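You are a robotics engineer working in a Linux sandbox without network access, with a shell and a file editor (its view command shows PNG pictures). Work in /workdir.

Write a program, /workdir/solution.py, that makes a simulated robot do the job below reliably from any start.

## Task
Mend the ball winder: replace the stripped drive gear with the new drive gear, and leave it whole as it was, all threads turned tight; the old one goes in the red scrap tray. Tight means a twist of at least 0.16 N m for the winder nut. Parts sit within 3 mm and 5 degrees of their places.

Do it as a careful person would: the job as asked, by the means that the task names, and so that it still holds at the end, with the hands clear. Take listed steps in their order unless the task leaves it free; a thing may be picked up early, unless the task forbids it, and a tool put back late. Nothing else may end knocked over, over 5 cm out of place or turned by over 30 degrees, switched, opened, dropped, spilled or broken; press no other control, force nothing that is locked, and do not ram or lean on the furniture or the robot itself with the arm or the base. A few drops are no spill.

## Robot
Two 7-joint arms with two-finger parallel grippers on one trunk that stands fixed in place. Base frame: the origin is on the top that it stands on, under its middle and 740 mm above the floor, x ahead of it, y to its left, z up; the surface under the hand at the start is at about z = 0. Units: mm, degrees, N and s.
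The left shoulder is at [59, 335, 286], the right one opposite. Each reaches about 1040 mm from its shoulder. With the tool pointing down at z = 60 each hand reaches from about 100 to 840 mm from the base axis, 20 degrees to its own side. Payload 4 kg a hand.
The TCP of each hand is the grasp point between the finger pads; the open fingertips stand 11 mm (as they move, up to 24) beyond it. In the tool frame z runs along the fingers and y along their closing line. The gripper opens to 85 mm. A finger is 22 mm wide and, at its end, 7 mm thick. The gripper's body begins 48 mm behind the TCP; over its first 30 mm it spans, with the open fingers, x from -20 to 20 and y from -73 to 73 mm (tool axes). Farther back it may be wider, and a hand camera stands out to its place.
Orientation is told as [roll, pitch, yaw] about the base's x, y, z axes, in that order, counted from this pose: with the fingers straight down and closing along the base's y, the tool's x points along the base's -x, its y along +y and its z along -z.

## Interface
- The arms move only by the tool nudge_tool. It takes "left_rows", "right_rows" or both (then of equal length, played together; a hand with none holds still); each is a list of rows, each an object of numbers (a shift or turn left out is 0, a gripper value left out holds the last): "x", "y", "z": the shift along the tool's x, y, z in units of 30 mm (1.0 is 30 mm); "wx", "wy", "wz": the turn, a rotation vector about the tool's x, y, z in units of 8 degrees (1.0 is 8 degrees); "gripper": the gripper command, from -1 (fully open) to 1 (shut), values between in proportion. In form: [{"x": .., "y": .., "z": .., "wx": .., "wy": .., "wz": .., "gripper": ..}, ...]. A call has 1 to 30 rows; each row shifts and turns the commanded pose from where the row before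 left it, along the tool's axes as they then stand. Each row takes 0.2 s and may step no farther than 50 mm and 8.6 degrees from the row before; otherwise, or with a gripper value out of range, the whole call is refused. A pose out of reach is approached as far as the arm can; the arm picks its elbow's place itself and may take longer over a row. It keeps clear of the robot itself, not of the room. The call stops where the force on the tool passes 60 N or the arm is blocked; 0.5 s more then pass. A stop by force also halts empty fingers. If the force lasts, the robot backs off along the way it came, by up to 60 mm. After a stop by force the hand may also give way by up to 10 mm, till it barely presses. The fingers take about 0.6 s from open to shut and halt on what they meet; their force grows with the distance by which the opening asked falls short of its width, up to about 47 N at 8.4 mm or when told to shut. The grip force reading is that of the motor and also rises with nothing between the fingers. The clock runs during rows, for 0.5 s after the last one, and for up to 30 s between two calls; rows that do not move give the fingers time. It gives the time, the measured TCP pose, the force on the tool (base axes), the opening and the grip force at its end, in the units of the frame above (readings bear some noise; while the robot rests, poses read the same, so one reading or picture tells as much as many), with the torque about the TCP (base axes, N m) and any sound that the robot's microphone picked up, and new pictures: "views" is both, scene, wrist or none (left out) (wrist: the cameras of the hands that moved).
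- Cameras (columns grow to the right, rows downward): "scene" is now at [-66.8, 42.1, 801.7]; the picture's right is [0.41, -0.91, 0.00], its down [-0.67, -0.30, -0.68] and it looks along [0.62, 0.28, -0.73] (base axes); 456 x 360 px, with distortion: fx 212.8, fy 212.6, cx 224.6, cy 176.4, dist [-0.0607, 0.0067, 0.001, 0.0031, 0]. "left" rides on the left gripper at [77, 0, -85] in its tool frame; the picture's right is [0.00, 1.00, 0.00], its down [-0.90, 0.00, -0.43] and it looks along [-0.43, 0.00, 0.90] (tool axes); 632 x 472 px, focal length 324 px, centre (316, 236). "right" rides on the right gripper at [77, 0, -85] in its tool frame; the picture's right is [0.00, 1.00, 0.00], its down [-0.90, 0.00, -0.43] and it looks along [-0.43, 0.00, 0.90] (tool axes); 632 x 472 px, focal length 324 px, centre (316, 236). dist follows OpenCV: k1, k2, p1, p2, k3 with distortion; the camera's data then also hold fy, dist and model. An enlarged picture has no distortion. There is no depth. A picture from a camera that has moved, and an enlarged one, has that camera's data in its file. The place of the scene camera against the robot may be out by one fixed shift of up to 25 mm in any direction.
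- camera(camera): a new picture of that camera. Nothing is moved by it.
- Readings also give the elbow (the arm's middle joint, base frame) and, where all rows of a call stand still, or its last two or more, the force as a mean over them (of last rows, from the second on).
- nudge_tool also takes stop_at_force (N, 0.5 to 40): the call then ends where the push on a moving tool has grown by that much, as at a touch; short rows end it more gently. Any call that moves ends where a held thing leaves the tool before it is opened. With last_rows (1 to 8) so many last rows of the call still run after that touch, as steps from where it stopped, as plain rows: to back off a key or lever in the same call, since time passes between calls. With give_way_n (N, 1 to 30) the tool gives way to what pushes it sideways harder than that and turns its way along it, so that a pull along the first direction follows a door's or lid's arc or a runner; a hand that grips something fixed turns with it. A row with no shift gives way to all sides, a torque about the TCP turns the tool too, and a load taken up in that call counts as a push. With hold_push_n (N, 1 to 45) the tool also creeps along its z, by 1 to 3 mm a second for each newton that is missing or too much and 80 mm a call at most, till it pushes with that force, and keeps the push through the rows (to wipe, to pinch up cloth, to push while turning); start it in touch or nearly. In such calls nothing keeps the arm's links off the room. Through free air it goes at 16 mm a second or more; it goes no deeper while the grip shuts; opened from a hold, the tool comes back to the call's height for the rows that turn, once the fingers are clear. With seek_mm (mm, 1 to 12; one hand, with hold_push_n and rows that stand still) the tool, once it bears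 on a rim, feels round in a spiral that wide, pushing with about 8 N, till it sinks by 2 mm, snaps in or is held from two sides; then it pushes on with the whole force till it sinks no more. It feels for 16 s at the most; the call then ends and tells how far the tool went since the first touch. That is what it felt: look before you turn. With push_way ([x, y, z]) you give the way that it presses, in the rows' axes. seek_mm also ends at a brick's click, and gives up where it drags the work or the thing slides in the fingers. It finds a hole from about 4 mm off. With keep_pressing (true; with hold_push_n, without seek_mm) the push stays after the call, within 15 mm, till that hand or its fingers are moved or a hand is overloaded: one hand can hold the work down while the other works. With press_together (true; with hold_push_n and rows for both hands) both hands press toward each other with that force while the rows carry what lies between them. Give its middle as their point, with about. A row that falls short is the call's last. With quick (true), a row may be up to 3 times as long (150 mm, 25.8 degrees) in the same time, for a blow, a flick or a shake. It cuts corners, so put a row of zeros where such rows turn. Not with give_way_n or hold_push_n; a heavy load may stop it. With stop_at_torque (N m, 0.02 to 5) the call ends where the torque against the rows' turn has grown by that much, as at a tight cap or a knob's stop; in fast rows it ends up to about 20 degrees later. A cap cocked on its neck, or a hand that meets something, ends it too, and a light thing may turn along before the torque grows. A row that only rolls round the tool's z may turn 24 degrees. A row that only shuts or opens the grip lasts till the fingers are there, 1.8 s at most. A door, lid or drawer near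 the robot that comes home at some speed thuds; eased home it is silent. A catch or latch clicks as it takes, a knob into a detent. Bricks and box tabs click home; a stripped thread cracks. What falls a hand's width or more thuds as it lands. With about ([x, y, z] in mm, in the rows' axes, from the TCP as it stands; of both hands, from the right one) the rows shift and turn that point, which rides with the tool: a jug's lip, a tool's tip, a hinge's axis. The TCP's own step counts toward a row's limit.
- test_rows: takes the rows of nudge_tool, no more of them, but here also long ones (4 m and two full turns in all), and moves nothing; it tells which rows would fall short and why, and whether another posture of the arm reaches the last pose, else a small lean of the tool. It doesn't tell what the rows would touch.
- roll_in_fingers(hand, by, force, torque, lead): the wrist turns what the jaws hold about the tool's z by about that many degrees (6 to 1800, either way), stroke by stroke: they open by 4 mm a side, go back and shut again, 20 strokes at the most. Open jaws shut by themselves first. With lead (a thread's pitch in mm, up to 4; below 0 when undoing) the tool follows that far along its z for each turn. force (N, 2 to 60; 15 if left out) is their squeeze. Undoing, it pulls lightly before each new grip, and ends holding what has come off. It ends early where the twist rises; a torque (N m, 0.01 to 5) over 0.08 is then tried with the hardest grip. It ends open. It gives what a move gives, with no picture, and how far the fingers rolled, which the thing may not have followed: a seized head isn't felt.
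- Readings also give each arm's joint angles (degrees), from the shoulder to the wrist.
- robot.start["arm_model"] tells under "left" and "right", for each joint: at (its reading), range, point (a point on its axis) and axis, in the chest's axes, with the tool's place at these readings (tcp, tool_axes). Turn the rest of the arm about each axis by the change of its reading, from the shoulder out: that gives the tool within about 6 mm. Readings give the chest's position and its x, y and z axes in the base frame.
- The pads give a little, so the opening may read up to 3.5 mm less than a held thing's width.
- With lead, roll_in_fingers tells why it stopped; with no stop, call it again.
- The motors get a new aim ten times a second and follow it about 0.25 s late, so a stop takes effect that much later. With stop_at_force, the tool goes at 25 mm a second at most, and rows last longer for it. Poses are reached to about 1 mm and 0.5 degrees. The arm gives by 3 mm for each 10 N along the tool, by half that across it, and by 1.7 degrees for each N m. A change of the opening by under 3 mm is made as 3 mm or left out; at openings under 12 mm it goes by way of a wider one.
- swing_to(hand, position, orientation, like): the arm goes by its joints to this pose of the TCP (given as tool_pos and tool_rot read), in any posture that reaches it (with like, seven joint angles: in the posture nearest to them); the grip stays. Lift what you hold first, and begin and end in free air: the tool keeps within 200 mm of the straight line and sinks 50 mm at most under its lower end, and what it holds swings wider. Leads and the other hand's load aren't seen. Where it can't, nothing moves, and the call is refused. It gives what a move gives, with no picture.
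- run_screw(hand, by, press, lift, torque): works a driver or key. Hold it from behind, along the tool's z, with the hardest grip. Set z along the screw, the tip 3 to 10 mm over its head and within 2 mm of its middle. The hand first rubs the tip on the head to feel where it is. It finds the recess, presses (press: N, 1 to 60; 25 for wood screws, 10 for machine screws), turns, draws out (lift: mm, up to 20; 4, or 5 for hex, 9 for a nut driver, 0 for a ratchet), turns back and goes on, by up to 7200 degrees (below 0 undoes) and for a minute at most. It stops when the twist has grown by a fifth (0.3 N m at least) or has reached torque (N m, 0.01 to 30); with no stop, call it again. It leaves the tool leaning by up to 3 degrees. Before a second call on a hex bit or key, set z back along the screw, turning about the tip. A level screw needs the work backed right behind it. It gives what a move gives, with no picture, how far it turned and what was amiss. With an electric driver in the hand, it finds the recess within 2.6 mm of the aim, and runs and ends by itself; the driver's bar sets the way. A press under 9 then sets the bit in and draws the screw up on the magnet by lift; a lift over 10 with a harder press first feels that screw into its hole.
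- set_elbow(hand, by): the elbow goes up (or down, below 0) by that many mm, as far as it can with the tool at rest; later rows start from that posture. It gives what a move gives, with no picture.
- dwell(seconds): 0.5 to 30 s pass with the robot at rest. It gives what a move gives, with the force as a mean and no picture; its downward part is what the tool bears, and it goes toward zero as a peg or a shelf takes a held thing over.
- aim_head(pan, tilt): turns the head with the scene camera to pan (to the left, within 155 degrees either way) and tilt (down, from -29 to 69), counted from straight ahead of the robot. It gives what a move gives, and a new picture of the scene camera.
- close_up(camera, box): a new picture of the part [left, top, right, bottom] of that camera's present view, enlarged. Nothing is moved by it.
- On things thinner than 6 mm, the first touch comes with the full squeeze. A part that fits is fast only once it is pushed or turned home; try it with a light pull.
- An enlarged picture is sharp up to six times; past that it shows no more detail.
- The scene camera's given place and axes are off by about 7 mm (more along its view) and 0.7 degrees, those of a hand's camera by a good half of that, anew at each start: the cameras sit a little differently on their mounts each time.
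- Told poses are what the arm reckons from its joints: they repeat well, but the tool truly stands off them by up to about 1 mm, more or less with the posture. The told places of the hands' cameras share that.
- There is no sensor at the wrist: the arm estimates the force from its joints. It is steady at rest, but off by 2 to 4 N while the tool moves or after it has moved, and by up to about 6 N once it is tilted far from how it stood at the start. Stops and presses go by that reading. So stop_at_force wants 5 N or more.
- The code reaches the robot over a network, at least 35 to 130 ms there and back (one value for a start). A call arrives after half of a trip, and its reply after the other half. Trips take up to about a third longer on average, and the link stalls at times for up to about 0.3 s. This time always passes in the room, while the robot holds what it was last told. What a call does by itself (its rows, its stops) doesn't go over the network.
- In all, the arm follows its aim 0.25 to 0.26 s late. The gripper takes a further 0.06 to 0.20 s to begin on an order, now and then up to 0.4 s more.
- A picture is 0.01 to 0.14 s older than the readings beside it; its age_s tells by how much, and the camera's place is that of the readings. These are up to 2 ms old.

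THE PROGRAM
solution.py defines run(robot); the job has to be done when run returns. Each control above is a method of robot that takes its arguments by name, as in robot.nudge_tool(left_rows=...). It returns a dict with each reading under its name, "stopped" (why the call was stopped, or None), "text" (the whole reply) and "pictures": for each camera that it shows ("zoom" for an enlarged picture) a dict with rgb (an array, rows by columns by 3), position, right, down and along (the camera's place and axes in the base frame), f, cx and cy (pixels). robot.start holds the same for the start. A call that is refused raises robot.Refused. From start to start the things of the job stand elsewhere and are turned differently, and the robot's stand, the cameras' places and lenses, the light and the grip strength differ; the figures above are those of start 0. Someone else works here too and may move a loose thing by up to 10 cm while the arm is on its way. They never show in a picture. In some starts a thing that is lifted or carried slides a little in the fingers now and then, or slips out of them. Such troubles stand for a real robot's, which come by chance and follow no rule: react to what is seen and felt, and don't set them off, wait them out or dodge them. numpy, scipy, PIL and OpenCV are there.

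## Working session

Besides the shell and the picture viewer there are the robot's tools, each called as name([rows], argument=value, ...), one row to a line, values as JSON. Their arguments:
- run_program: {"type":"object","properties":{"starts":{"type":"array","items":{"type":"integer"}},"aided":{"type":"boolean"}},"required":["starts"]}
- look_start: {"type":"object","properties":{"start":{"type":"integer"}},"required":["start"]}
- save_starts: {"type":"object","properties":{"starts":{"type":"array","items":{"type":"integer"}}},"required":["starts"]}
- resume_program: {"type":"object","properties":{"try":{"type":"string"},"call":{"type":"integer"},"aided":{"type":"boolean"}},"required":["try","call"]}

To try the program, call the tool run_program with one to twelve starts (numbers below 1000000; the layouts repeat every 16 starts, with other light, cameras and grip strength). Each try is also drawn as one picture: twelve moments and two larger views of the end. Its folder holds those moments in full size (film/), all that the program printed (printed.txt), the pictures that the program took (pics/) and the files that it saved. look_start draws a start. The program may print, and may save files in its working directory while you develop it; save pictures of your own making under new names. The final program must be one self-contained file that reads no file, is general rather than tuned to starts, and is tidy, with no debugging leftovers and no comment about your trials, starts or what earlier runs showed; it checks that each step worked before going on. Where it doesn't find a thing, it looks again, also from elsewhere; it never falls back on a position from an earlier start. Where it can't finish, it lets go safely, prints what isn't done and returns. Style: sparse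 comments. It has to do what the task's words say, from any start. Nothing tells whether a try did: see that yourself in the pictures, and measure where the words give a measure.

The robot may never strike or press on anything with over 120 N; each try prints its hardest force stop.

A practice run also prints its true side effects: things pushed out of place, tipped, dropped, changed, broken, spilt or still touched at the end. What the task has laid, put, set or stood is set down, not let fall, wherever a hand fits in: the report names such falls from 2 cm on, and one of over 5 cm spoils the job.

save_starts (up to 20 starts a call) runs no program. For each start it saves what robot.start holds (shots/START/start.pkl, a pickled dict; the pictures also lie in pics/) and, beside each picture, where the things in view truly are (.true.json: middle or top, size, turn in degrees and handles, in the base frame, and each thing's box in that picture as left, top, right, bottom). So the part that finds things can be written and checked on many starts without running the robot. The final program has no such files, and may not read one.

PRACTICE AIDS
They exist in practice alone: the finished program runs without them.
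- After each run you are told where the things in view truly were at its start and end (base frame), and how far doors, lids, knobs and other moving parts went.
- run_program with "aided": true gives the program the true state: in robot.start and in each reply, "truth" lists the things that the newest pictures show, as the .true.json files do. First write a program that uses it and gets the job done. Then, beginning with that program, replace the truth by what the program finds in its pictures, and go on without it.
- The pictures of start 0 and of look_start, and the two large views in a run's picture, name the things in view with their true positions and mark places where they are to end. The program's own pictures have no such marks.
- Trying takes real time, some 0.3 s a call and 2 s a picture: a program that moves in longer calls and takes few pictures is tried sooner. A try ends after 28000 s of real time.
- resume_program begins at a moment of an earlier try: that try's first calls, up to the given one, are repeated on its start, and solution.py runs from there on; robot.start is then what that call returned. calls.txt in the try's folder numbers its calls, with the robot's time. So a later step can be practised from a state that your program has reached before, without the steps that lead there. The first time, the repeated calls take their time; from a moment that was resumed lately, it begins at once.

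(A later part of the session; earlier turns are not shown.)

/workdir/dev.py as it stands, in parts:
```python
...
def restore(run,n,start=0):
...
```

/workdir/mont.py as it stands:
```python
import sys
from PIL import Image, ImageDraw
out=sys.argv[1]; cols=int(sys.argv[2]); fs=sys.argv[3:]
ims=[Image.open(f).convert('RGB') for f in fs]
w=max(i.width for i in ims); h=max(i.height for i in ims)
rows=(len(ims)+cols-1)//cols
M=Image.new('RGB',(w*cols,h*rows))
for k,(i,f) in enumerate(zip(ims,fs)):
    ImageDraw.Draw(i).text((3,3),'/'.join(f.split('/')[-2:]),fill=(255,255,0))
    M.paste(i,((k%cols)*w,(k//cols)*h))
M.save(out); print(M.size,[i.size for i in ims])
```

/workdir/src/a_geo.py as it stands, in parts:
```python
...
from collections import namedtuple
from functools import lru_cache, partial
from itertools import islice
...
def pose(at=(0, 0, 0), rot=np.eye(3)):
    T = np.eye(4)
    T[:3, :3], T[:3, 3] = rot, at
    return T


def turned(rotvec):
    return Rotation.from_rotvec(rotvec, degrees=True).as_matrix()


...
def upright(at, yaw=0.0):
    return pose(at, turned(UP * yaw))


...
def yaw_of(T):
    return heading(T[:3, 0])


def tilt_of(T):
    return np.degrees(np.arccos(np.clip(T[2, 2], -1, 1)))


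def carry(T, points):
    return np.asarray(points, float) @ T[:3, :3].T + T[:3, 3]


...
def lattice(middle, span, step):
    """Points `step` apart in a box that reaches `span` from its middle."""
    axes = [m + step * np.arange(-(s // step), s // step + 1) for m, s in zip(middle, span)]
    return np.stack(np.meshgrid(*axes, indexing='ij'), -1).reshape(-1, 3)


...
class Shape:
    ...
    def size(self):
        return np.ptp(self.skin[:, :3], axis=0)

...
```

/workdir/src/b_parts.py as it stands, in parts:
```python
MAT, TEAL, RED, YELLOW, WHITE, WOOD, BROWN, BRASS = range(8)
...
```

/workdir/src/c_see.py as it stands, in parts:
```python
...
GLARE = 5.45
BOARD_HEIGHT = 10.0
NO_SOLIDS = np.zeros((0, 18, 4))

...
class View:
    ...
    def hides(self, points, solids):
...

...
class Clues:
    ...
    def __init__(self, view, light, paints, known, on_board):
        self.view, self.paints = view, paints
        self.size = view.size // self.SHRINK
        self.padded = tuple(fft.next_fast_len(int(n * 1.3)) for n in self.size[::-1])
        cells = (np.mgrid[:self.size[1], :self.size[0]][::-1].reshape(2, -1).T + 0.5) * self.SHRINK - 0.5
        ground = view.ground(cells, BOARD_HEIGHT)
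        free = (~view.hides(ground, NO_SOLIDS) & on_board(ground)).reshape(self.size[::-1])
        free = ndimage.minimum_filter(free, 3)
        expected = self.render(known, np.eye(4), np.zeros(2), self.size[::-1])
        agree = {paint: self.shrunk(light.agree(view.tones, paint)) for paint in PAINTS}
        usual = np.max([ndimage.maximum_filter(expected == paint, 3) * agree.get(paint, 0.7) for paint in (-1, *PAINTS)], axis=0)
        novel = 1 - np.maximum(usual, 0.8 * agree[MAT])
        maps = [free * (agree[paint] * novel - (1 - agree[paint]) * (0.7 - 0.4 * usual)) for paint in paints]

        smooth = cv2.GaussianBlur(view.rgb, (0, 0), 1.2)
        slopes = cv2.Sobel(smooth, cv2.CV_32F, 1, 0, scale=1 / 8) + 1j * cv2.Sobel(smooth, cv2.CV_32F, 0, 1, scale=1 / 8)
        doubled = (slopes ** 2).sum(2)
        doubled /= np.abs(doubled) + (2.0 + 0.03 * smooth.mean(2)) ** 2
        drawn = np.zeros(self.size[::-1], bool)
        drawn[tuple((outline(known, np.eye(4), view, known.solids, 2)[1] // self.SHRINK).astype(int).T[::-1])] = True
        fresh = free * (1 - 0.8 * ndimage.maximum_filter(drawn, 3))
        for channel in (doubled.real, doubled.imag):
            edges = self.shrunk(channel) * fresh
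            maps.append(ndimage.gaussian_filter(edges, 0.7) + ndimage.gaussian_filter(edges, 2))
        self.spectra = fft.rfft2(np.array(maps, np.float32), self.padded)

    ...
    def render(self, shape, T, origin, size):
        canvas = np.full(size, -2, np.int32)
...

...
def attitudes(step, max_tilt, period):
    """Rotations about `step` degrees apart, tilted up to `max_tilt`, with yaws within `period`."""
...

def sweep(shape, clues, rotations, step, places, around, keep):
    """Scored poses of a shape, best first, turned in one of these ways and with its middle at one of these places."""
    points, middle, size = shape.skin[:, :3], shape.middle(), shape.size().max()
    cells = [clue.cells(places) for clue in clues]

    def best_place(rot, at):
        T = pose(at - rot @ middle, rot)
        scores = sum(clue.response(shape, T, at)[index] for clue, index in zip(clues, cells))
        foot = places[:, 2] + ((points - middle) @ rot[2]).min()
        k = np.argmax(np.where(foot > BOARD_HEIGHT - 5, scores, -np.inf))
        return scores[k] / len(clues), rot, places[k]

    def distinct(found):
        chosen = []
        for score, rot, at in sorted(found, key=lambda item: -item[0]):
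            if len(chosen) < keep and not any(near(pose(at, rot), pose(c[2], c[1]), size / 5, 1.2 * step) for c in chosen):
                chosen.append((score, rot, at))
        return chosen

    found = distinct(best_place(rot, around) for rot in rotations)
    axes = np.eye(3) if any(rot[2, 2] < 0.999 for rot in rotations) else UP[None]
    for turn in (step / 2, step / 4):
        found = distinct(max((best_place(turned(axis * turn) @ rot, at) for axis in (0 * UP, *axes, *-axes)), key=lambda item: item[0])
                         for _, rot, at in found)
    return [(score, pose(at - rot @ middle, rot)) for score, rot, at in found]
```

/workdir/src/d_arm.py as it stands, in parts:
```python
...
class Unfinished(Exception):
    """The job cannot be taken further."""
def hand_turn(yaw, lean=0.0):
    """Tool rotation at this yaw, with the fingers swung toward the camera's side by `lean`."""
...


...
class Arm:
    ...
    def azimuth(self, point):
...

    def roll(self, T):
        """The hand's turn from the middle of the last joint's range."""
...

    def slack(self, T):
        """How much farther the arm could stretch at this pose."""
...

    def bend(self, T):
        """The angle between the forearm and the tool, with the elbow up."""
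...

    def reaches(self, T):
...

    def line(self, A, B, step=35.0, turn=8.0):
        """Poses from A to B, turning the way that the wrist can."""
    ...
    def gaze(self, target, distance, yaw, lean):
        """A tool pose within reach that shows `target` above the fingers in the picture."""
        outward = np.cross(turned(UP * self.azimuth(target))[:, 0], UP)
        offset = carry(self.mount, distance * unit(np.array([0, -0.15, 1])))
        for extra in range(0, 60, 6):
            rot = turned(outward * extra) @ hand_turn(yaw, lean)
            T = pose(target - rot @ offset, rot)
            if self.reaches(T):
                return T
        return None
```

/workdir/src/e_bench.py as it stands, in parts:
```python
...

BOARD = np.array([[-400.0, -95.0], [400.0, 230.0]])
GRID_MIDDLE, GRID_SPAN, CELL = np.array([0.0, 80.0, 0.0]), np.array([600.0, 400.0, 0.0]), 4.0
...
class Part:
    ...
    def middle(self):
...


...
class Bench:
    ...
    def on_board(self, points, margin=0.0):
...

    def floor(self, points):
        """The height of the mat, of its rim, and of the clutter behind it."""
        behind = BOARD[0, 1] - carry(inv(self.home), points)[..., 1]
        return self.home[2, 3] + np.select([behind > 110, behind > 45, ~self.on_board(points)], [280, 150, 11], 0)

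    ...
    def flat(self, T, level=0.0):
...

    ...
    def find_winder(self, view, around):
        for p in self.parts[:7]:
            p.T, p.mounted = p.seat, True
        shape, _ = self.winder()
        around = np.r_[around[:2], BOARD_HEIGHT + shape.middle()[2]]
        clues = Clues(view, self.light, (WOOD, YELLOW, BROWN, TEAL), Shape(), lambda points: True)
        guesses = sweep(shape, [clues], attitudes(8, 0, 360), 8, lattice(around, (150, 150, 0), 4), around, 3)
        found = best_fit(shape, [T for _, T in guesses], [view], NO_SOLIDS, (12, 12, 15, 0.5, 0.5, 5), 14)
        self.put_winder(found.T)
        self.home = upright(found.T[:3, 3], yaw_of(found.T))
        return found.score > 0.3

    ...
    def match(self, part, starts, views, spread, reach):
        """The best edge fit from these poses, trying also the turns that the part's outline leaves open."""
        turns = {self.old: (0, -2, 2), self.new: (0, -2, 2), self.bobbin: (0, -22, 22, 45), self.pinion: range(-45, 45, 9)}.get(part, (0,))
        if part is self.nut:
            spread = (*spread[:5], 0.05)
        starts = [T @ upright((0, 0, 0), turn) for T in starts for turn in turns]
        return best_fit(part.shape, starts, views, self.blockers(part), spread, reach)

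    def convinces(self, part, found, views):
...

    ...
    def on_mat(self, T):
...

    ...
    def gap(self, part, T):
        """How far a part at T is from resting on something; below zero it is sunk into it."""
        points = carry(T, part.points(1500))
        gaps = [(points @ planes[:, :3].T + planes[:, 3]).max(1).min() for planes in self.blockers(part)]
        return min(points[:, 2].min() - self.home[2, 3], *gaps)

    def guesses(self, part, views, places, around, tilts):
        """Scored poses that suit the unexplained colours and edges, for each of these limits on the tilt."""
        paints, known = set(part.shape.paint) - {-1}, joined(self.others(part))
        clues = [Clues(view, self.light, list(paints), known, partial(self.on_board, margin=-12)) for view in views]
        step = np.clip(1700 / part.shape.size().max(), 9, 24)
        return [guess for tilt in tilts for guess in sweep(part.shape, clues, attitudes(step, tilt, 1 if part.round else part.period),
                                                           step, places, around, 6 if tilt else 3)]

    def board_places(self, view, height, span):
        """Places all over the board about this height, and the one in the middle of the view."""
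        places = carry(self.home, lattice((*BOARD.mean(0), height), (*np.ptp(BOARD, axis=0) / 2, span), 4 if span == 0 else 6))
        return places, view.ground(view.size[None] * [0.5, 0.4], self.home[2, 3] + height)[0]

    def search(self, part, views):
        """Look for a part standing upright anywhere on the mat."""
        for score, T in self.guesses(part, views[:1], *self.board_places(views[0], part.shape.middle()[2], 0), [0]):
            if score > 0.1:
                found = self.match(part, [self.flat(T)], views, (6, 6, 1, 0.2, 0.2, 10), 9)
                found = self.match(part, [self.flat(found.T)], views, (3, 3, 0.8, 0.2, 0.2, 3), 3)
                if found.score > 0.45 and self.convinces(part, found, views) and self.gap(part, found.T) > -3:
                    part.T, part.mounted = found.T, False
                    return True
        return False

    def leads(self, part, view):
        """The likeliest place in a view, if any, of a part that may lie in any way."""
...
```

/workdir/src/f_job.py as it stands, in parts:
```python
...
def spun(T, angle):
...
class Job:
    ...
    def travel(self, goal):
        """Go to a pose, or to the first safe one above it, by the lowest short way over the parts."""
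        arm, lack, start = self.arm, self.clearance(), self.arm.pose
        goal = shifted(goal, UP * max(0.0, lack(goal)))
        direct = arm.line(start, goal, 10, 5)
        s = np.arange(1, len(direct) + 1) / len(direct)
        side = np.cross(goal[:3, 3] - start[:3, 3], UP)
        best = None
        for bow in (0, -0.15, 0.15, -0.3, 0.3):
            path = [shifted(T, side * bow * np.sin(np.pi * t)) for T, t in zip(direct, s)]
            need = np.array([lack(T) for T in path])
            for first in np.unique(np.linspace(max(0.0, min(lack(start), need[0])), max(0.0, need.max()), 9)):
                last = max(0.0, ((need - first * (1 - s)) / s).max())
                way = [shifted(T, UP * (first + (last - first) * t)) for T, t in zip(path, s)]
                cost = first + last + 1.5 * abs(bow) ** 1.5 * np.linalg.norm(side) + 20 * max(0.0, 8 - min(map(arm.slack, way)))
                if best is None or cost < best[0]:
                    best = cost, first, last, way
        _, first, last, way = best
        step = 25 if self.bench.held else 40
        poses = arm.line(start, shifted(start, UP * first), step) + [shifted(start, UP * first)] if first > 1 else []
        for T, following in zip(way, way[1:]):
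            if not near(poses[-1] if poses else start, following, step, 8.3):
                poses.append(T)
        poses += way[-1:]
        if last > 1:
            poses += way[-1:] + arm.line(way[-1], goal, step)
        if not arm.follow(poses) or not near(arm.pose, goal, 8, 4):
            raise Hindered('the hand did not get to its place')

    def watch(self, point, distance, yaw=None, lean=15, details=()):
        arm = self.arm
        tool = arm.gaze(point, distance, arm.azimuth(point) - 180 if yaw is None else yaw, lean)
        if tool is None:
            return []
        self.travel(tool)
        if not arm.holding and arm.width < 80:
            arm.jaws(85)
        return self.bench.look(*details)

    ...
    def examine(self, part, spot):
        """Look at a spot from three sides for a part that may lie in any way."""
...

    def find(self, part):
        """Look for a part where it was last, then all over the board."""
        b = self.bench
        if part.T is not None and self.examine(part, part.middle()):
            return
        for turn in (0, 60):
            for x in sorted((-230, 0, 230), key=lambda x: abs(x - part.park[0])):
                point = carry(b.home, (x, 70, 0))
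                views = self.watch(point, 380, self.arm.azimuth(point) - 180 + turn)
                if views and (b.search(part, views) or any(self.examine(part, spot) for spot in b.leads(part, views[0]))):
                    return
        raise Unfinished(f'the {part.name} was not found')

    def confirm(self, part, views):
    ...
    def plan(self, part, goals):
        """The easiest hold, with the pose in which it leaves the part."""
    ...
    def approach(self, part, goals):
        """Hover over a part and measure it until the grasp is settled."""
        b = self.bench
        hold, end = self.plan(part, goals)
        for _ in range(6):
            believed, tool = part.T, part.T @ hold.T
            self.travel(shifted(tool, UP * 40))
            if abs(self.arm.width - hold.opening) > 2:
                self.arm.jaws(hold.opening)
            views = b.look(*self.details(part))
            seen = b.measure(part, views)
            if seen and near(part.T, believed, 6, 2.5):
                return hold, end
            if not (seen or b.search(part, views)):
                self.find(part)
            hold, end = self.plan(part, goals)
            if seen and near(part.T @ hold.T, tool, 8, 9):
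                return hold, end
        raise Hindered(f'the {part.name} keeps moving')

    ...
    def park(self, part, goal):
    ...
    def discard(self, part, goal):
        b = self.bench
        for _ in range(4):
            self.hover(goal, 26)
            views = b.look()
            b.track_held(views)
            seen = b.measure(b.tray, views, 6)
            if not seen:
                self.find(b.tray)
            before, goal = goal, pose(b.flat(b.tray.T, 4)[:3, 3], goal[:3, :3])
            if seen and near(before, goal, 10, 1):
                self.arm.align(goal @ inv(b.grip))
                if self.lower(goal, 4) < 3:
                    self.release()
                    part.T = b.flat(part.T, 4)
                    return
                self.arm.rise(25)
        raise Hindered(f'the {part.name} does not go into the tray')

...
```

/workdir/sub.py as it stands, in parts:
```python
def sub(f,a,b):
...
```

View /tmp/m.png

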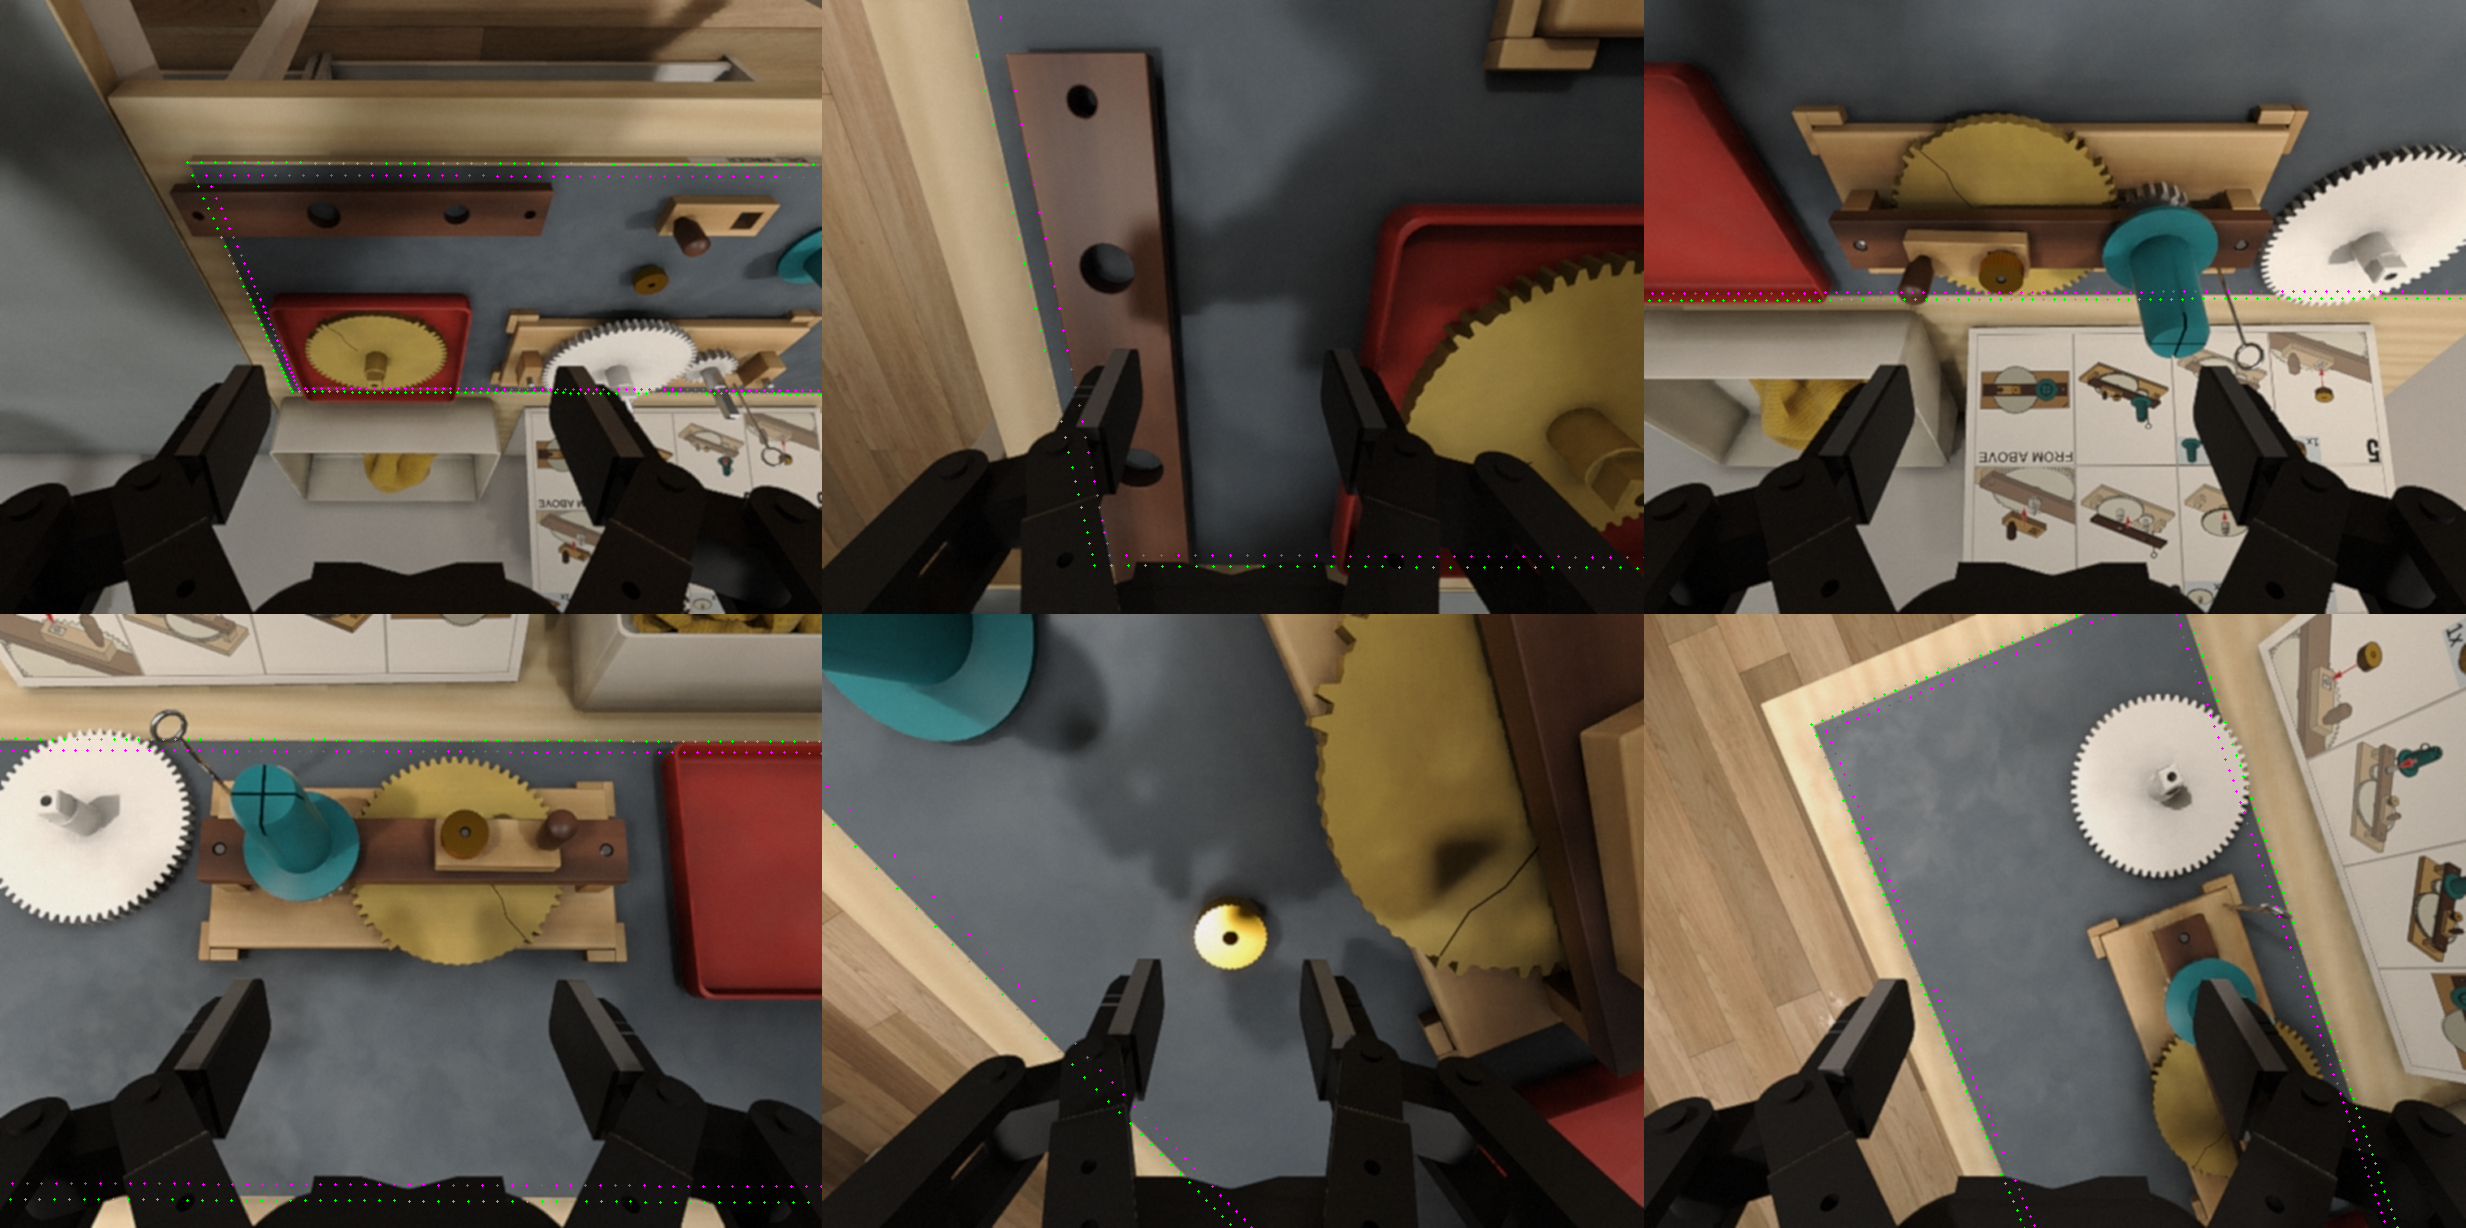

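```bash
cd /workdir && grep -n " 33[0-3]\.\| 32[89]\." runs/021_start0/calls.txt | cut -c1-300; cat > /tmp/t3.py <<'EOF'
exec(open('/workdir/dev.py').read())
j,b,v=restore('021_start0',31,0); arm=j.arm
spot=np.r_[b.bridge.middle()[:2],b.home[2,3]+35]
g=arm.gaze(spot,300,yaw_of(b.home)-180,45)
print(j.W(g)[:3],arm.slack(g),arm.bend(g),arm.roll(g),180-tilt_of(g))
for T in arm.line(arm.pose,g,40,8): print(j.W(T)[:3],'%.0f %.0f %.0f'%(arm.slack(T),arm.bend(T),arm.roll(T)))
print(arm.reply['left_joint angles'])
import pickle
m=j.robot.start['arm_model']['left']; print(m['range'], arm.upper,arm.fore,arm.wrist,arm.shoulder)
EOF
python3 /tmp/t3.py
```

```text
175:175 328.9 s dwell
176:176 328.9 s camera
177:177 329.0 s close_up
178:178 332.6 s nudge_tool
179:179 333.4 s nudge_tool
[-449.45  232.72   48.62] 412.6927170671421 58.41920646028738 49.199456826875945 88.55544142164516
[-259.37  285.56  208.9 ] 380 57 104
[-266.68  283.53  202.73] 386 54 101
[-274.    281.5   196.57] 394 52 99
[-281.31  279.46  190.4 ] 402 49 97
[-288.62  277.43  184.24] 412 46 95
[-295.93  275.4   178.07] 423 44 93
[-303.24  273.37  171.91] 435 42 91
[-310.55  271.34  165.75] 447 41 89
[-317.86  269.3   159.58] 460 40 87
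[-325.17  267.27  153.42] 473 40 85
[-332.48  265.24  147.25] 485 40 82
[-339.79  263.21  141.09] 498 41 80
[-347.1   261.17  134.92] 509 42 78
[-354.41  259.14  128.76] 518 43 76
[-361.72  257.11  122.6 ] 526 44 74
[-369.03  255.08  116.43] 532 44 72
[-376.34  253.04  110.27] 534 45 70
[-383.65  251.01  104.1 ] 533 45 67
[-390.97  248.98   97.94] 529 45 65
[-398.28  246.95   91.77] 522 45 63
[-405.59  244.92   85.61] 512 46 61
[-412.9   242.88   79.45] 500 47 59
[-420.21  240.85   73.28] 485 48 57
[-427.52  238.82   67.12] 468 50 55
[-434.83  236.79   60.95] 451 53 53
[-442.14  234.75   54.79] 432 55 51
[-449.45  232.72   48.62] 413 58 49
[-2.3, 8.6, 61.7, 124.4, -34.6, 65.2, -52.0]
[[-175.0, 175.0], [-126.0, 126.0], [-175.0, 175.0], [2.0, 145.0], [-175.0, 175.0], [-117.0, 117.0], [-175.0, 175.0]] 420.79313207323145 314.448501347995 309.50008077543373 [ 59.  335.4 285.8]
```

```bash
cd /workdir && python3 mont.py /tmp/m.png 1 runs/021_start10/L039.jpg runs/021_start10/L040.jpg runs/021_start10/L041.jpg; cat > /tmp/t4.py <<'EOF'
exec(open('/workdir/dev.py').read())
for run,st,ns in (('021_start10',10,(10,11,12,38,39,40,41,42)),('021_start7',7,(10,11,12,38,39,40,41,42)),('020_start5',5,(11,12,13,41,42,43,44))):
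  for n in ns:
    j,b,v=restore(run,n,st)
    f=b.match(b.crank,[b.crank.T@upright((0,0,0),a) for a in (-6,-3,0,3,6)],v,(1,1,1,1,1,5),4)
    print(run,n,'%.2f'%f.score,j.W(f.T),j.arm.reply['time'])
EOF
python3 /tmp/t4.py
```

```text
(1264, 1416) [(1264, 472), (1264, 472), (1264, 472)]
021_start10 10 0.72 [-30.48   0.04  53.85  -0.1   -1.9   -0.  ] 65.9
021_start10 11 0.68 [-31.05  -0.05  53.9   -0.12  -1.75   0.07] 170.8
021_start10 12 0.72 [-31.23   0.29  53.32  -0.24  -1.32   0.41] 175.5
021_start10 38 0.66 [-30.98  -0.28  53.81  -0.11  -2.02   0.54] 386.0
021_start10 39 0.70 [-30.59  -0.69  54.04   0.06  -1.96   0.41] 389.3
021_start10 40 0.71 [-30.84  -0.23  54.09   0.09  -2.19   4.89] 481.5
021_start10 41 0.74 [-30.74  -0.24  54.22   0.07  -2.39   4.86] 500.5
021_start10 42 0.63 [-29.83  -0.34  54.88   0.11  -2.21   5.03] 505.0
021_start7 10 0.71 [-30.58   0.22  53.8    0.55  -1.92  -0.11] 63.5
021_start7 11 0.69 [-31.16   0.18  53.68   0.39  -1.78   0.02] 175.9
021_start7 12 0.74 [-31.09   0.17  53.09  -0.06  -1.45   0.28] 180.5
021_start7 38 0.75 [-30.58  -0.18  53.58  -0.09  -1.81   0.62] 396.1
021_start7 39 0.73 [-30.36  -0.29  53.41   0.07  -1.92   0.53] 406.3
021_start7 40 0.72 [-30.37  -0.55  53.85   0.03  -2.12   0.29] 409.7
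021_start7 41 0.73 [-30.57  -0.36  53.84   0.05  -2.19   0.5 ] 504.5
021_start7 42 0.73 [-30.33  -0.3   53.76  -0.06  -2.28   0.47] 538.5
020_start5 11 0.71 [-30.57   0.04  53.96   0.03  -1.83  -0.12] 61.6
020_start5 12 0.66 [-30.85   0.25  53.71   0.09  -1.84  -0.07] 173.4
020_start5 13 0.70 [-30.86   0.36  53.76  -0.17  -1.47   0.33] 178.0
020_start5 41 0.68 [-30.58   0.49  54.    -0.09  -2.04   0.65] 410.5
020_start5 42 0.67 [-30.31   0.33  53.81   0.09  -1.74   0.38] 414.0
020_start5 43 0.67 [-30.16   0.3   53.99  -0.01  -2.05   0.36] 504.2
020_start5 44 0.69 [-30.09   0.24  54.03  -0.02  -2.16   0.37] 538.2
```

View /tmp/m.png

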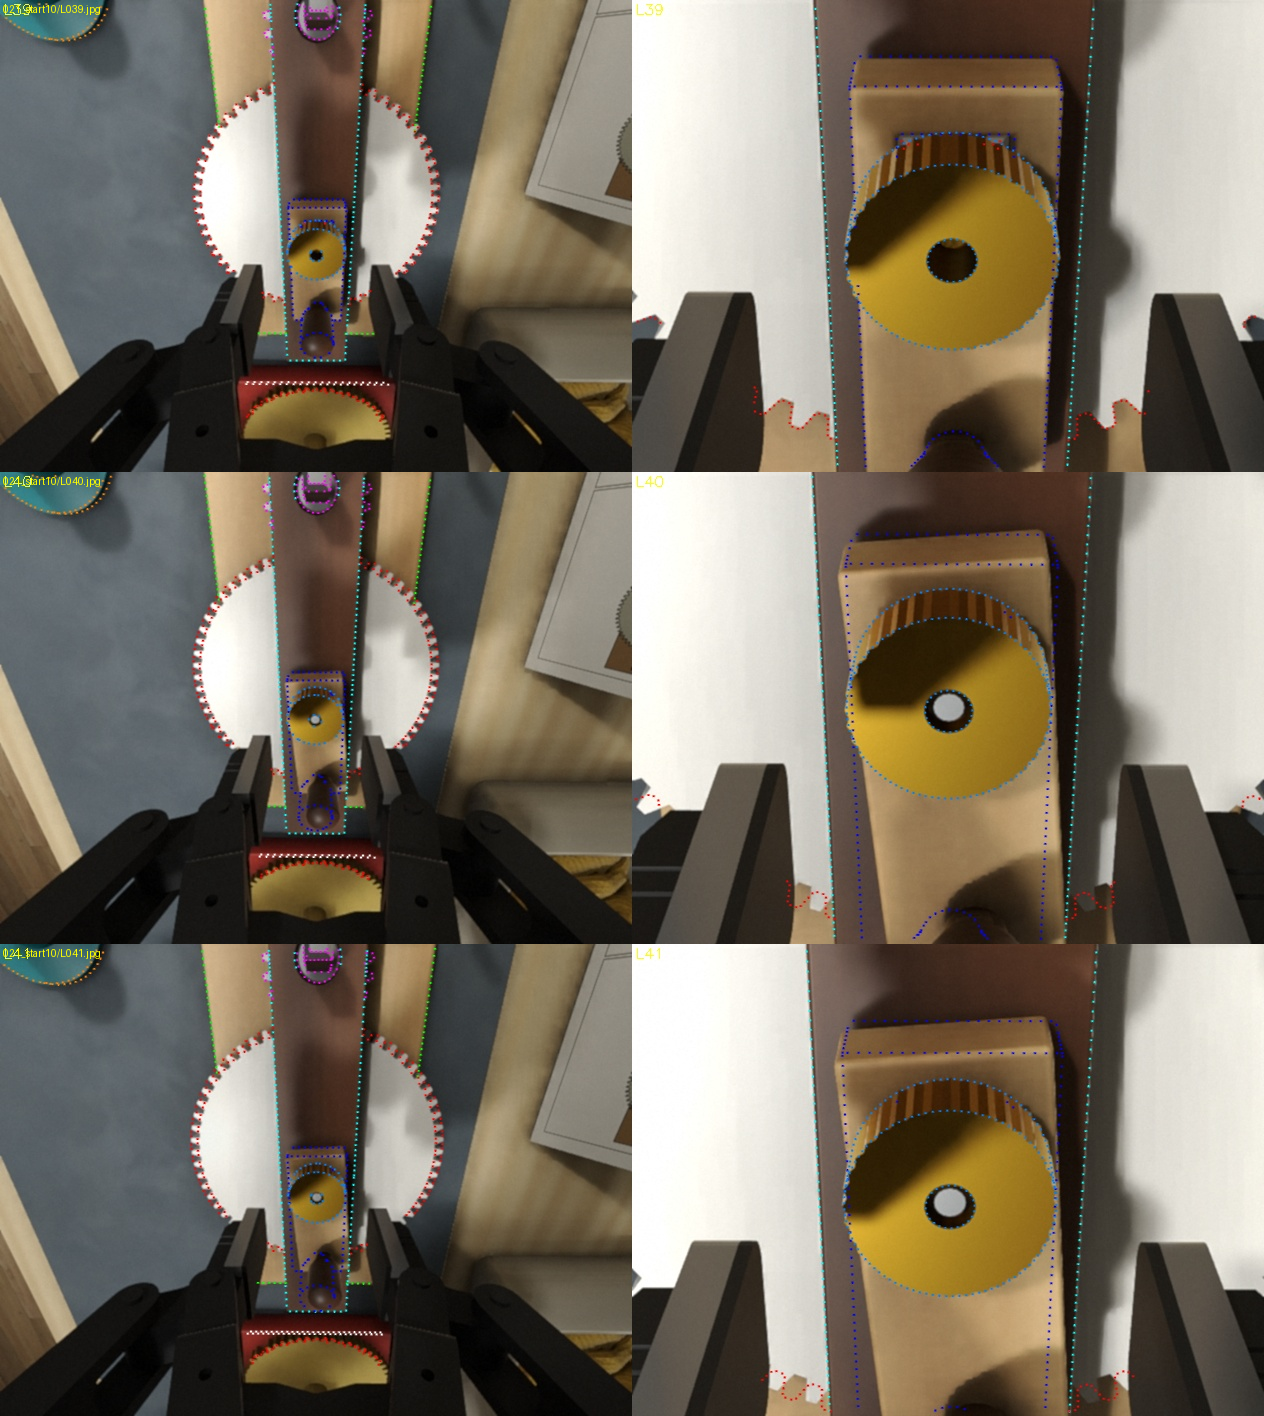

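```bash
cd /workdir && python3 - <<'EOF'
exec(open('/workdir/sub.py').read())
sub('e_bench.py',"BOARD = np.array([[-400.0, -95.0], [400.0, 230.0]])","BOARD = np.array([[-410.0, -110.0], [410.0, 230.0]])\nTABLE_MARGIN = 44.0")
sub('e_bench.py','''"""The height of the mat, of its rim, and of the clutter behind it."""''','''"""The height of the mat, of the table round it, and of the clutter behind it."""''')
sub('e_bench.py',"[behind > 110, behind > 45, ~self.on_board(points)], [280, 150, 11], 0)","[behind > 95, behind > 30, ~self.on_board(points, -3)], [280, 150, -BOARD_HEIGHT], 0)")
sub('e_bench.py',"self.bobbin: (0, -22, 22, 45), self.pinion: range(-45, 45, 9)}.get(part, (0,))","self.bobbin: (0, -22, 22, 45), self.bridge: (0, 180),\n                 self.pinion: range(-45, 45, 9)}.get(part, (0,))")
sub('e_bench.py',"partial(self.on_board, margin=-12))","self.on_board)")
sub('e_bench.py',"lambda points: True)","lambda points, margin=0: True)")
sub('c_see.py',"free = (~view.hides(ground, NO_SOLIDS) & on_board(ground)).reshape(self.size[::-1])","free = (~view.hides(ground, NO_SOLIDS) & on_board(ground, -TABLE_MARGIN)).reshape(self.size[::-1])")
sub('c_see.py',"""        expected = self.render(known, np.eye(4), np.zeros(2), self.size[::-1])
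""","""        expected = self.render(known, np.eye(4), np.zeros(2), self.size[::-1])
        expected[(expected < -1) & ~np.broadcast_to(on_board(ground), len(ground)).reshape(free.shape)] = WOOD
""")
sub('e_bench.py',"\nTABLE_MARGIN = 44.0","")
sub('c_see.py',"BOARD_HEIGHT = 10.0\n","BOARD_HEIGHT, TABLE_MARGIN = 10.5, 44.0\n")
sub('c_see.py',"k = np.argmax(np.where(foot > BOARD_HEIGHT - 5, scores, -np.inf))","k = np.argmax(np.where(foot > floor - 5, scores, -np.inf))")
sub('c_see.py',"def sweep(shape, clues, rotations, step, places, around, keep):","def sweep(shape, clues, rotations, step, places, floor, around, keep):")
sub('e_bench.py',"lattice(around, (150, 150, 0), 4), around, 3)","lattice(around, (150, 150, 0), 4), 0, around, 3)")
sub('e_bench.py',"""        return [guess for tilt in tilts for guess in sweep(part.shape, clues, attitudes(step, tilt, 1 if part.round else part.period),
                                                           step, places, around, 6 if tilt else 3)]""","""        floor = self.home[2, 3] - BOARD_HEIGHT * ~self.on_board(places, part.shape.size().max() / 3)
        return [guess for tilt in tilts for guess in sweep(part.shape, clues, attitudes(step, tilt, 1 if part.round else part.period),
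                                                           step, places, floor, around, 6 if tilt else 4)]""")
sub('e_bench.py',"return min(points[:, 2].min() - self.home[2, 3], *gaps)","return min((points[:, 2] - self.home[2, 3] + BOARD_HEIGHT * ~self.on_board(points)).min(), *gaps)")
sub('e_bench.py',"(*np.ptp(BOARD, axis=0) / 2, span)","(*np.ptp(BOARD, axis=0) / 2 + 30, span)")
sub('e_bench.py','''        for score, T in self.guesses(part, views[:1], *self.board_places(views[0], part.shape.middle()[2], 0), [0]):
            if score > 0.1:
                found = self.match(part, [self.flat(T)], views, (6, 6, 1, 0.2, 0.2, 10), 9)
                found = self.match(part, [self.flat(found.T)], views, (3, 3, 0.8, 0.2, 0.2, 3), 3)
                if found.score > 0.45 and self.convinces(part, found, views) and self.gap(part, found.T) > -3:
                    part.T, part.mounted = found.T, False
                    return True
        return False
''','''        fits = []
        for score, T in self.guesses(part, views[:1], *self.board_places(views[0], part.shape.middle()[2], 0), [0]):
            if score > 0.1:
                T = self.match(part, [self.flat(T)], views, (6, 6, 1, 0.2, 0.2, 10), 9).T
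                fits.append(self.match(part, [self.flat(T)], views, (3, 3, 0.8, 0.2, 0.2, 3), 3))
        for found in sorted(fits, key=lambda found: -found.score):
            if found.score > 0.5 and self.convinces(part, found, views) and self.gap(part, found.T) > -3:
                part.T, part.mounted = found.T, False
                return True
        return False
''')
sub('d_arm.py',"""        for extra in range(0, 60, 6):
            rot = turned(outward * extra) @ hand_turn(yaw, lean)
            T = pose(target - rot @ offset, rot)
            if self.reaches(T):""","""        for extra in sorted(range(-54, 55, 6), key=abs):
            rot = turned(outward * extra) @ hand_turn(yaw, lean)
            T = pose(target - rot @ offset, rot)
            if self.reaches(T) and tilt_of(T) > 122:""")
sub('f_job.py',"""                cost = first + last + 1.5 * abs(bow) ** 1.5 * np.linalg.norm(side) + 20 * max(0.0, 8 - min(map(arm.slack, way)))
""","""                slack = np.array([arm.slack(T) for T in way])
                cost = first + last + 1.5 * abs(bow) ** 1.5 * np.linalg.norm(side) + 20 * max(0.0, 8 - slack.min(), slack.max() - 460)
""")
sub('f_job.py',"""        self.travel(tool)
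        if not arm.holding""","""        with suppress(Hindered):
            self.travel(tool)
        if not arm.holding""")
sub('a_geo.py',"from functools","from contextlib import suppress\nfrom functools")
sub('f_job.py','''    def find(self, part):
        """Look for a part where it was last, then all over the board."""
        b = self.bench
        if part.T is not None and self.examine(part, part.middle()):
            return
        for turn in (0, 60):
            for x in sorted((-230, 0, 230), key=lambda x: abs(x - part.park[0])):
                point = carry(b.home, (x, 70, 0))
                views = self.watch(point, 380, self.arm.azimuth(point) - 180 + turn)
                if views and (b.search(part, views) or any(self.examine(part, spot) for spot in b.leads(part, views[0]))):
                    return
        raise Unfinished(f'the {part.name} was not found')
''','''    def scan(self, part, point, turn=0):
        b = self.bench
        views = self.watch(point, 380, self.arm.azimuth(point) - 180 + turn)
        return views and (b.search(part, views) or any(self.examine(part, spot) for spot in b.leads(part, views[0])))

    def find(self, part):
        """Look for a part round its last place, then all over the board."""
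        b = self.bench
        if part.T is not None and ((b.on_mat(part.T) and self.scan(part, part.middle())) or self.examine(part, part.middle())):
            return
        points = [carry(b.home, (x, 70, 0)) for x in sorted((-230, 0, 230), key=lambda x: abs(x - part.park[0]))]
        if not any(self.scan(part, point, turn) for turn in (0, 60) for point in points):
            raise Unfinished(f'the {part.name} was not found')
''')
sub('f_job.py',"""            if not (seen or b.search(part, views)):
                self.find(part)
""","""            if not seen:
                self.find(part)
""")
EOF
./build.sh dbg && python3 /tmp/t1.py | head -14; cat > /tmp/t5.py <<'EOF'
exec(open('/workdir/dev.py').read())
for n in (29,30,31):
    j,b,v=restore('021_start0',n,0); b.bridge.T=b.home@upright((-239.86,149.37,0))
    print(n,b.search(b.bridge,v[:1]),j.W(b.bridge.T))
h,e=j.plan(b.bridge,j.seat_places); print(j.W(b.bridge.T@h.T),j.W(e))
b.bridge.T=spun(b.bridge.T,180)
h,e=j.plan(b.bridge,j.seat_places); print(j.W(b.bridge.T@h.T),j.W(e),j.arm.roll(b.bridge.T@h.T),j.arm.roll(e@h.T))
EOF
python3 /tmp/t5.py; grep -n " 38[5-9]\.\| 39[0-9]\." runs/021_start10/calls.txt
```

```text
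1712 solution.py
018_start0 True [ 3.72 -1.81  4.4   0.    0.   -0.21] 1.6s
019_start0 True [ 4.94 -3.69  4.65  0.    0.   -0.16] 1.7s
019_start5 True [ 4.76 -0.95 21.32  0.    0.    0.22] 1.7s
020_start0 True [ 4.74 -3.61  4.5   0.    0.   -0.21] 1.7s
020_start5 True [ 4.76 -0.96 21.31  0.    0.    0.22] 1.7s
020_start0 tray True [-289.37    0.19    0.48   -0.04   -0.     -0.  ] 0.7s
   leads [array([-288.,    0.,   18.])] 0.5s
020_start5 tray True [-289.85    0.82    0.52   -0.01   -0.02    0.01] 0.7s
   leads [array([-294.,    0.,    6.])] 0.6s
020_start0 new True [246.8  -35.23   0.78  -0.02  -0.   -48.56] 0.5s
   leads [array([240., -30.,  30.])] 1.3s
020_start5 new True [239.07 100.43   0.93  -0.05   0.01 -34.83] 0.7s
   leads [array([234.,  96.,  42.])] 1.5s
bobbin lean 25 rolls 1 -11 [100. 150.   0.   0.   0.   0.] 0.1s
29 True [-288.25  193.77   -0.7    -0.07    0.12    0.44]
30 True [-287.72  193.59   -0.61   -0.01    0.07    0.51]
31 True [-288.18  193.31   -0.06   -0.15   -0.01    0.48]
[-284.01  193.42   26.17  178.81    0.73  -18.78] [ 0.35 -0.29 39.74  0.    0.05  0.11]
[-284.01  193.42   26.17    0.69 -168.01    0.3 ] [ 0.35 -0.29 39.74  0.    0.05  0.11] -144.63638829657253 34.874739299675554
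224:224 385.0 s nudge_tool
225:225 386.0 s dwell
226:226 386.1 s camera
227:227 386.2 s close_up
228:228 388.2 s nudge_tool
229:229 389.3 s dwell
230:230 389.4 s camera
231:231 389.4 s close_up
232:232 390.8 s nudge_tool
233:233 392.5 s nudge_tool
234:234 393.5 s nudge_tool
```

```bash
cd /workdir && cp solution.py /tmp/sol_keep.py && sed -n 232,246p runs/021_start10/calls.txt && cat > solution.py <<'EOF'
import numpy as np, cv2
def jaw(w): return {'gripper': float(np.clip(1 - 2 * w / 85, -1, 1))}
def run(robot):
    way,width=1.0,27.5
    rows = [{'wz': -2.5 * way}] * 3
    for k in range(19):
        rows += [jaw(width - 6)]
        rows += [{'wz': 3 * way, 'z': way / 450}] * 5 + [jaw(width + 9)] + [{'wz': -3 * way}] * 5
    rows=rows[:-5]+rows[:3]
    print(robot.start['left_tool_pos'],robot.start['left_tool_rot'])
    for k in range(0,len(rows),30):
        r=robot.nudge_tool(left_rows=rows[k:k+30])
        print(k,sum(x.get('wz',0) for x in rows[:k+30])*8,r['time'],r['left_tool_pos'],r['left_tool_rot'],r['left_grip_width'],r['left_ft_force'],r['left_ft_torque'],r['stopped'])
        p=robot.camera(camera='left')['pictures']['left']
        cv2.imwrite('S%03d.png'%k,p['rgb'][:,:,::-1])
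EOF
```

```text
232 390.8 s nudge_tool
233 392.5 s nudge_tool
234 393.5 s nudge_tool
235 404.4 s nudge_tool
236 414.9 s nudge_tool
237 426.3 s nudge_tool
238 436.8 s nudge_tool
239 448.2 s nudge_tool
240 459.3 s nudge_tool
241 471.1 s nudge_tool
242 478.3 s nudge_tool
243 479.6 s nudge_tool
244 480.4 s nudge_tool
245 481.5 s dwell
246 481.5 s camera
```

resume_program(try="021_start10", call=234, aided=true)

```text
start 10: the program ran to its end; ended at 478 s after 16 calls; force stops 0; side effects: none; picture: runs/022_start10/film.png
truly, at the start (base frame, mm): new drive gear middle [871.0, 645.0, 34.0], turned -64.0 degrees; winder bridge middle [658.0, 488.0, 57.0], turned -135.0 degrees; winder crank middle [620.0, 450.0, 88.0], turned -135.0 degrees; winder bobbin middle [707.0, 537.0, 103.0], turned -135.0 degrees; winder nut middle [636.0, 467.0, 86.0], turned -135.0 degrees; stripped drive gear middle [636.0, 467.0, 54.0], turned -135.0 degrees; red scrap tray top [453.0, 283.0, 15.0], turned 45.0 degrees; scrap tray middle [453.0, 283.0, 22.0], turned -135.0 degrees; winder board middle [615.0, 530.0, 11.0], turned -135.0 degrees; ball winder base middle [658.0, 488.0, 70.0], turned -135.0 degrees
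truly, at the end (base frame, mm): new drive gear middle [636.0, 466.0, 54.0], turned -39.0 degrees; winder bridge middle [658.0, 488.0, 57.0], turned -135.0 degrees; winder crank middle [622.0, 448.0, 88.0], turned -128.0 degrees; winder bobbin middle [622.0, 664.0, 49.0], turned -135.0 degrees; winder nut middle [636.0, 466.0, 86.0], turned -35.0 degrees; stripped drive gear middle [453.0, 283.0, 38.0], turned -135.0 degrees; red scrap tray top [453.0, 283.0, 15.0], turned 45.0 degrees; ball winder base middle [657.0, 488.0, 70.0], turned -135.0 degrees; winder board middle [615.0, 530.0, 11.0], turned -135.0 degrees; scrap tray middle [453.0, 283.0, 22.0], turned -135.0 degrees; winder leaflet middle [963.0, 433.0, 133.0], turned -136.0 degrees; yellow baby jumper middle [646.0, 119.0, 29.0], its own corners (two of the hem, then the upper outer ends) [[667.0, 199.0, 6.0], [614.0, -6.0, 9.0], [702.0, 104.0, 8.0], [696.0, 109.0, 5.0]], the middle of its top edge [712.0, 133.0, 19.0], 21% lying open; finishing basket middle [636.0, 106.0, 40.0], turned -135.0 degrees
[637.1, 466.7, 111.7] [-0.4, 0.0, -134.2]
0 -12.0 404.4 [636.3, 466.5, 110.0] [-0.3, 0.3, -122.3] 26.6 [-3.7, -0.1, 2.9] [0.04, -0.13, 0.0] None
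30 12.0 415.0 [637.8, 467.0, 108.9] [-0.1, 0.3, -146.1] 36.4 [-1.8, 1.0, 0.6] [-0.16, -0.27, -0.06] None
60 -12.0 426.3 [636.5, 466.2, 107.6] [-0.5, 0.3, -122.2] 27.4 [-3.6, -0.5, 1.0] [-0.22, 0.05, -0.03] None
90 12.0 437.0 [637.0, 466.4, 106.1] [-0.2, 0.1, -146.1] 36.4 [-0.8, 0.7, -0.9] [-0.09, -0.07, -0.1] None
120 -12.0 448.5 [636.3, 466.3, 105.2] [-0.4, 0.1, -122.3] 28.1 [-2.9, 0.2, 1.7] [-0.24, 0.14, -0.03] None
150 12.0 459.6 [636.6, 466.5, 103.9] [-0.1, 0.1, -146.0] 36.7 [-1.1, 1.5, 0.0] [-0.27, 0.0, 0.05] None
180 -12.0 470.9 [636.6, 466.7, 102.1] [-0.3, 0.2, -122.3] 27.7 [-2.2, 0.4, 0.0] [-0.09, -0.02, -0.09] None
210 0.0 478.0 [637.4, 467.7, 101.9] [0.1, 0.1, -134.1] 36.4 [-1.6, 0.6, 0.8] [-0.19, -0.27, 0.02] None
```

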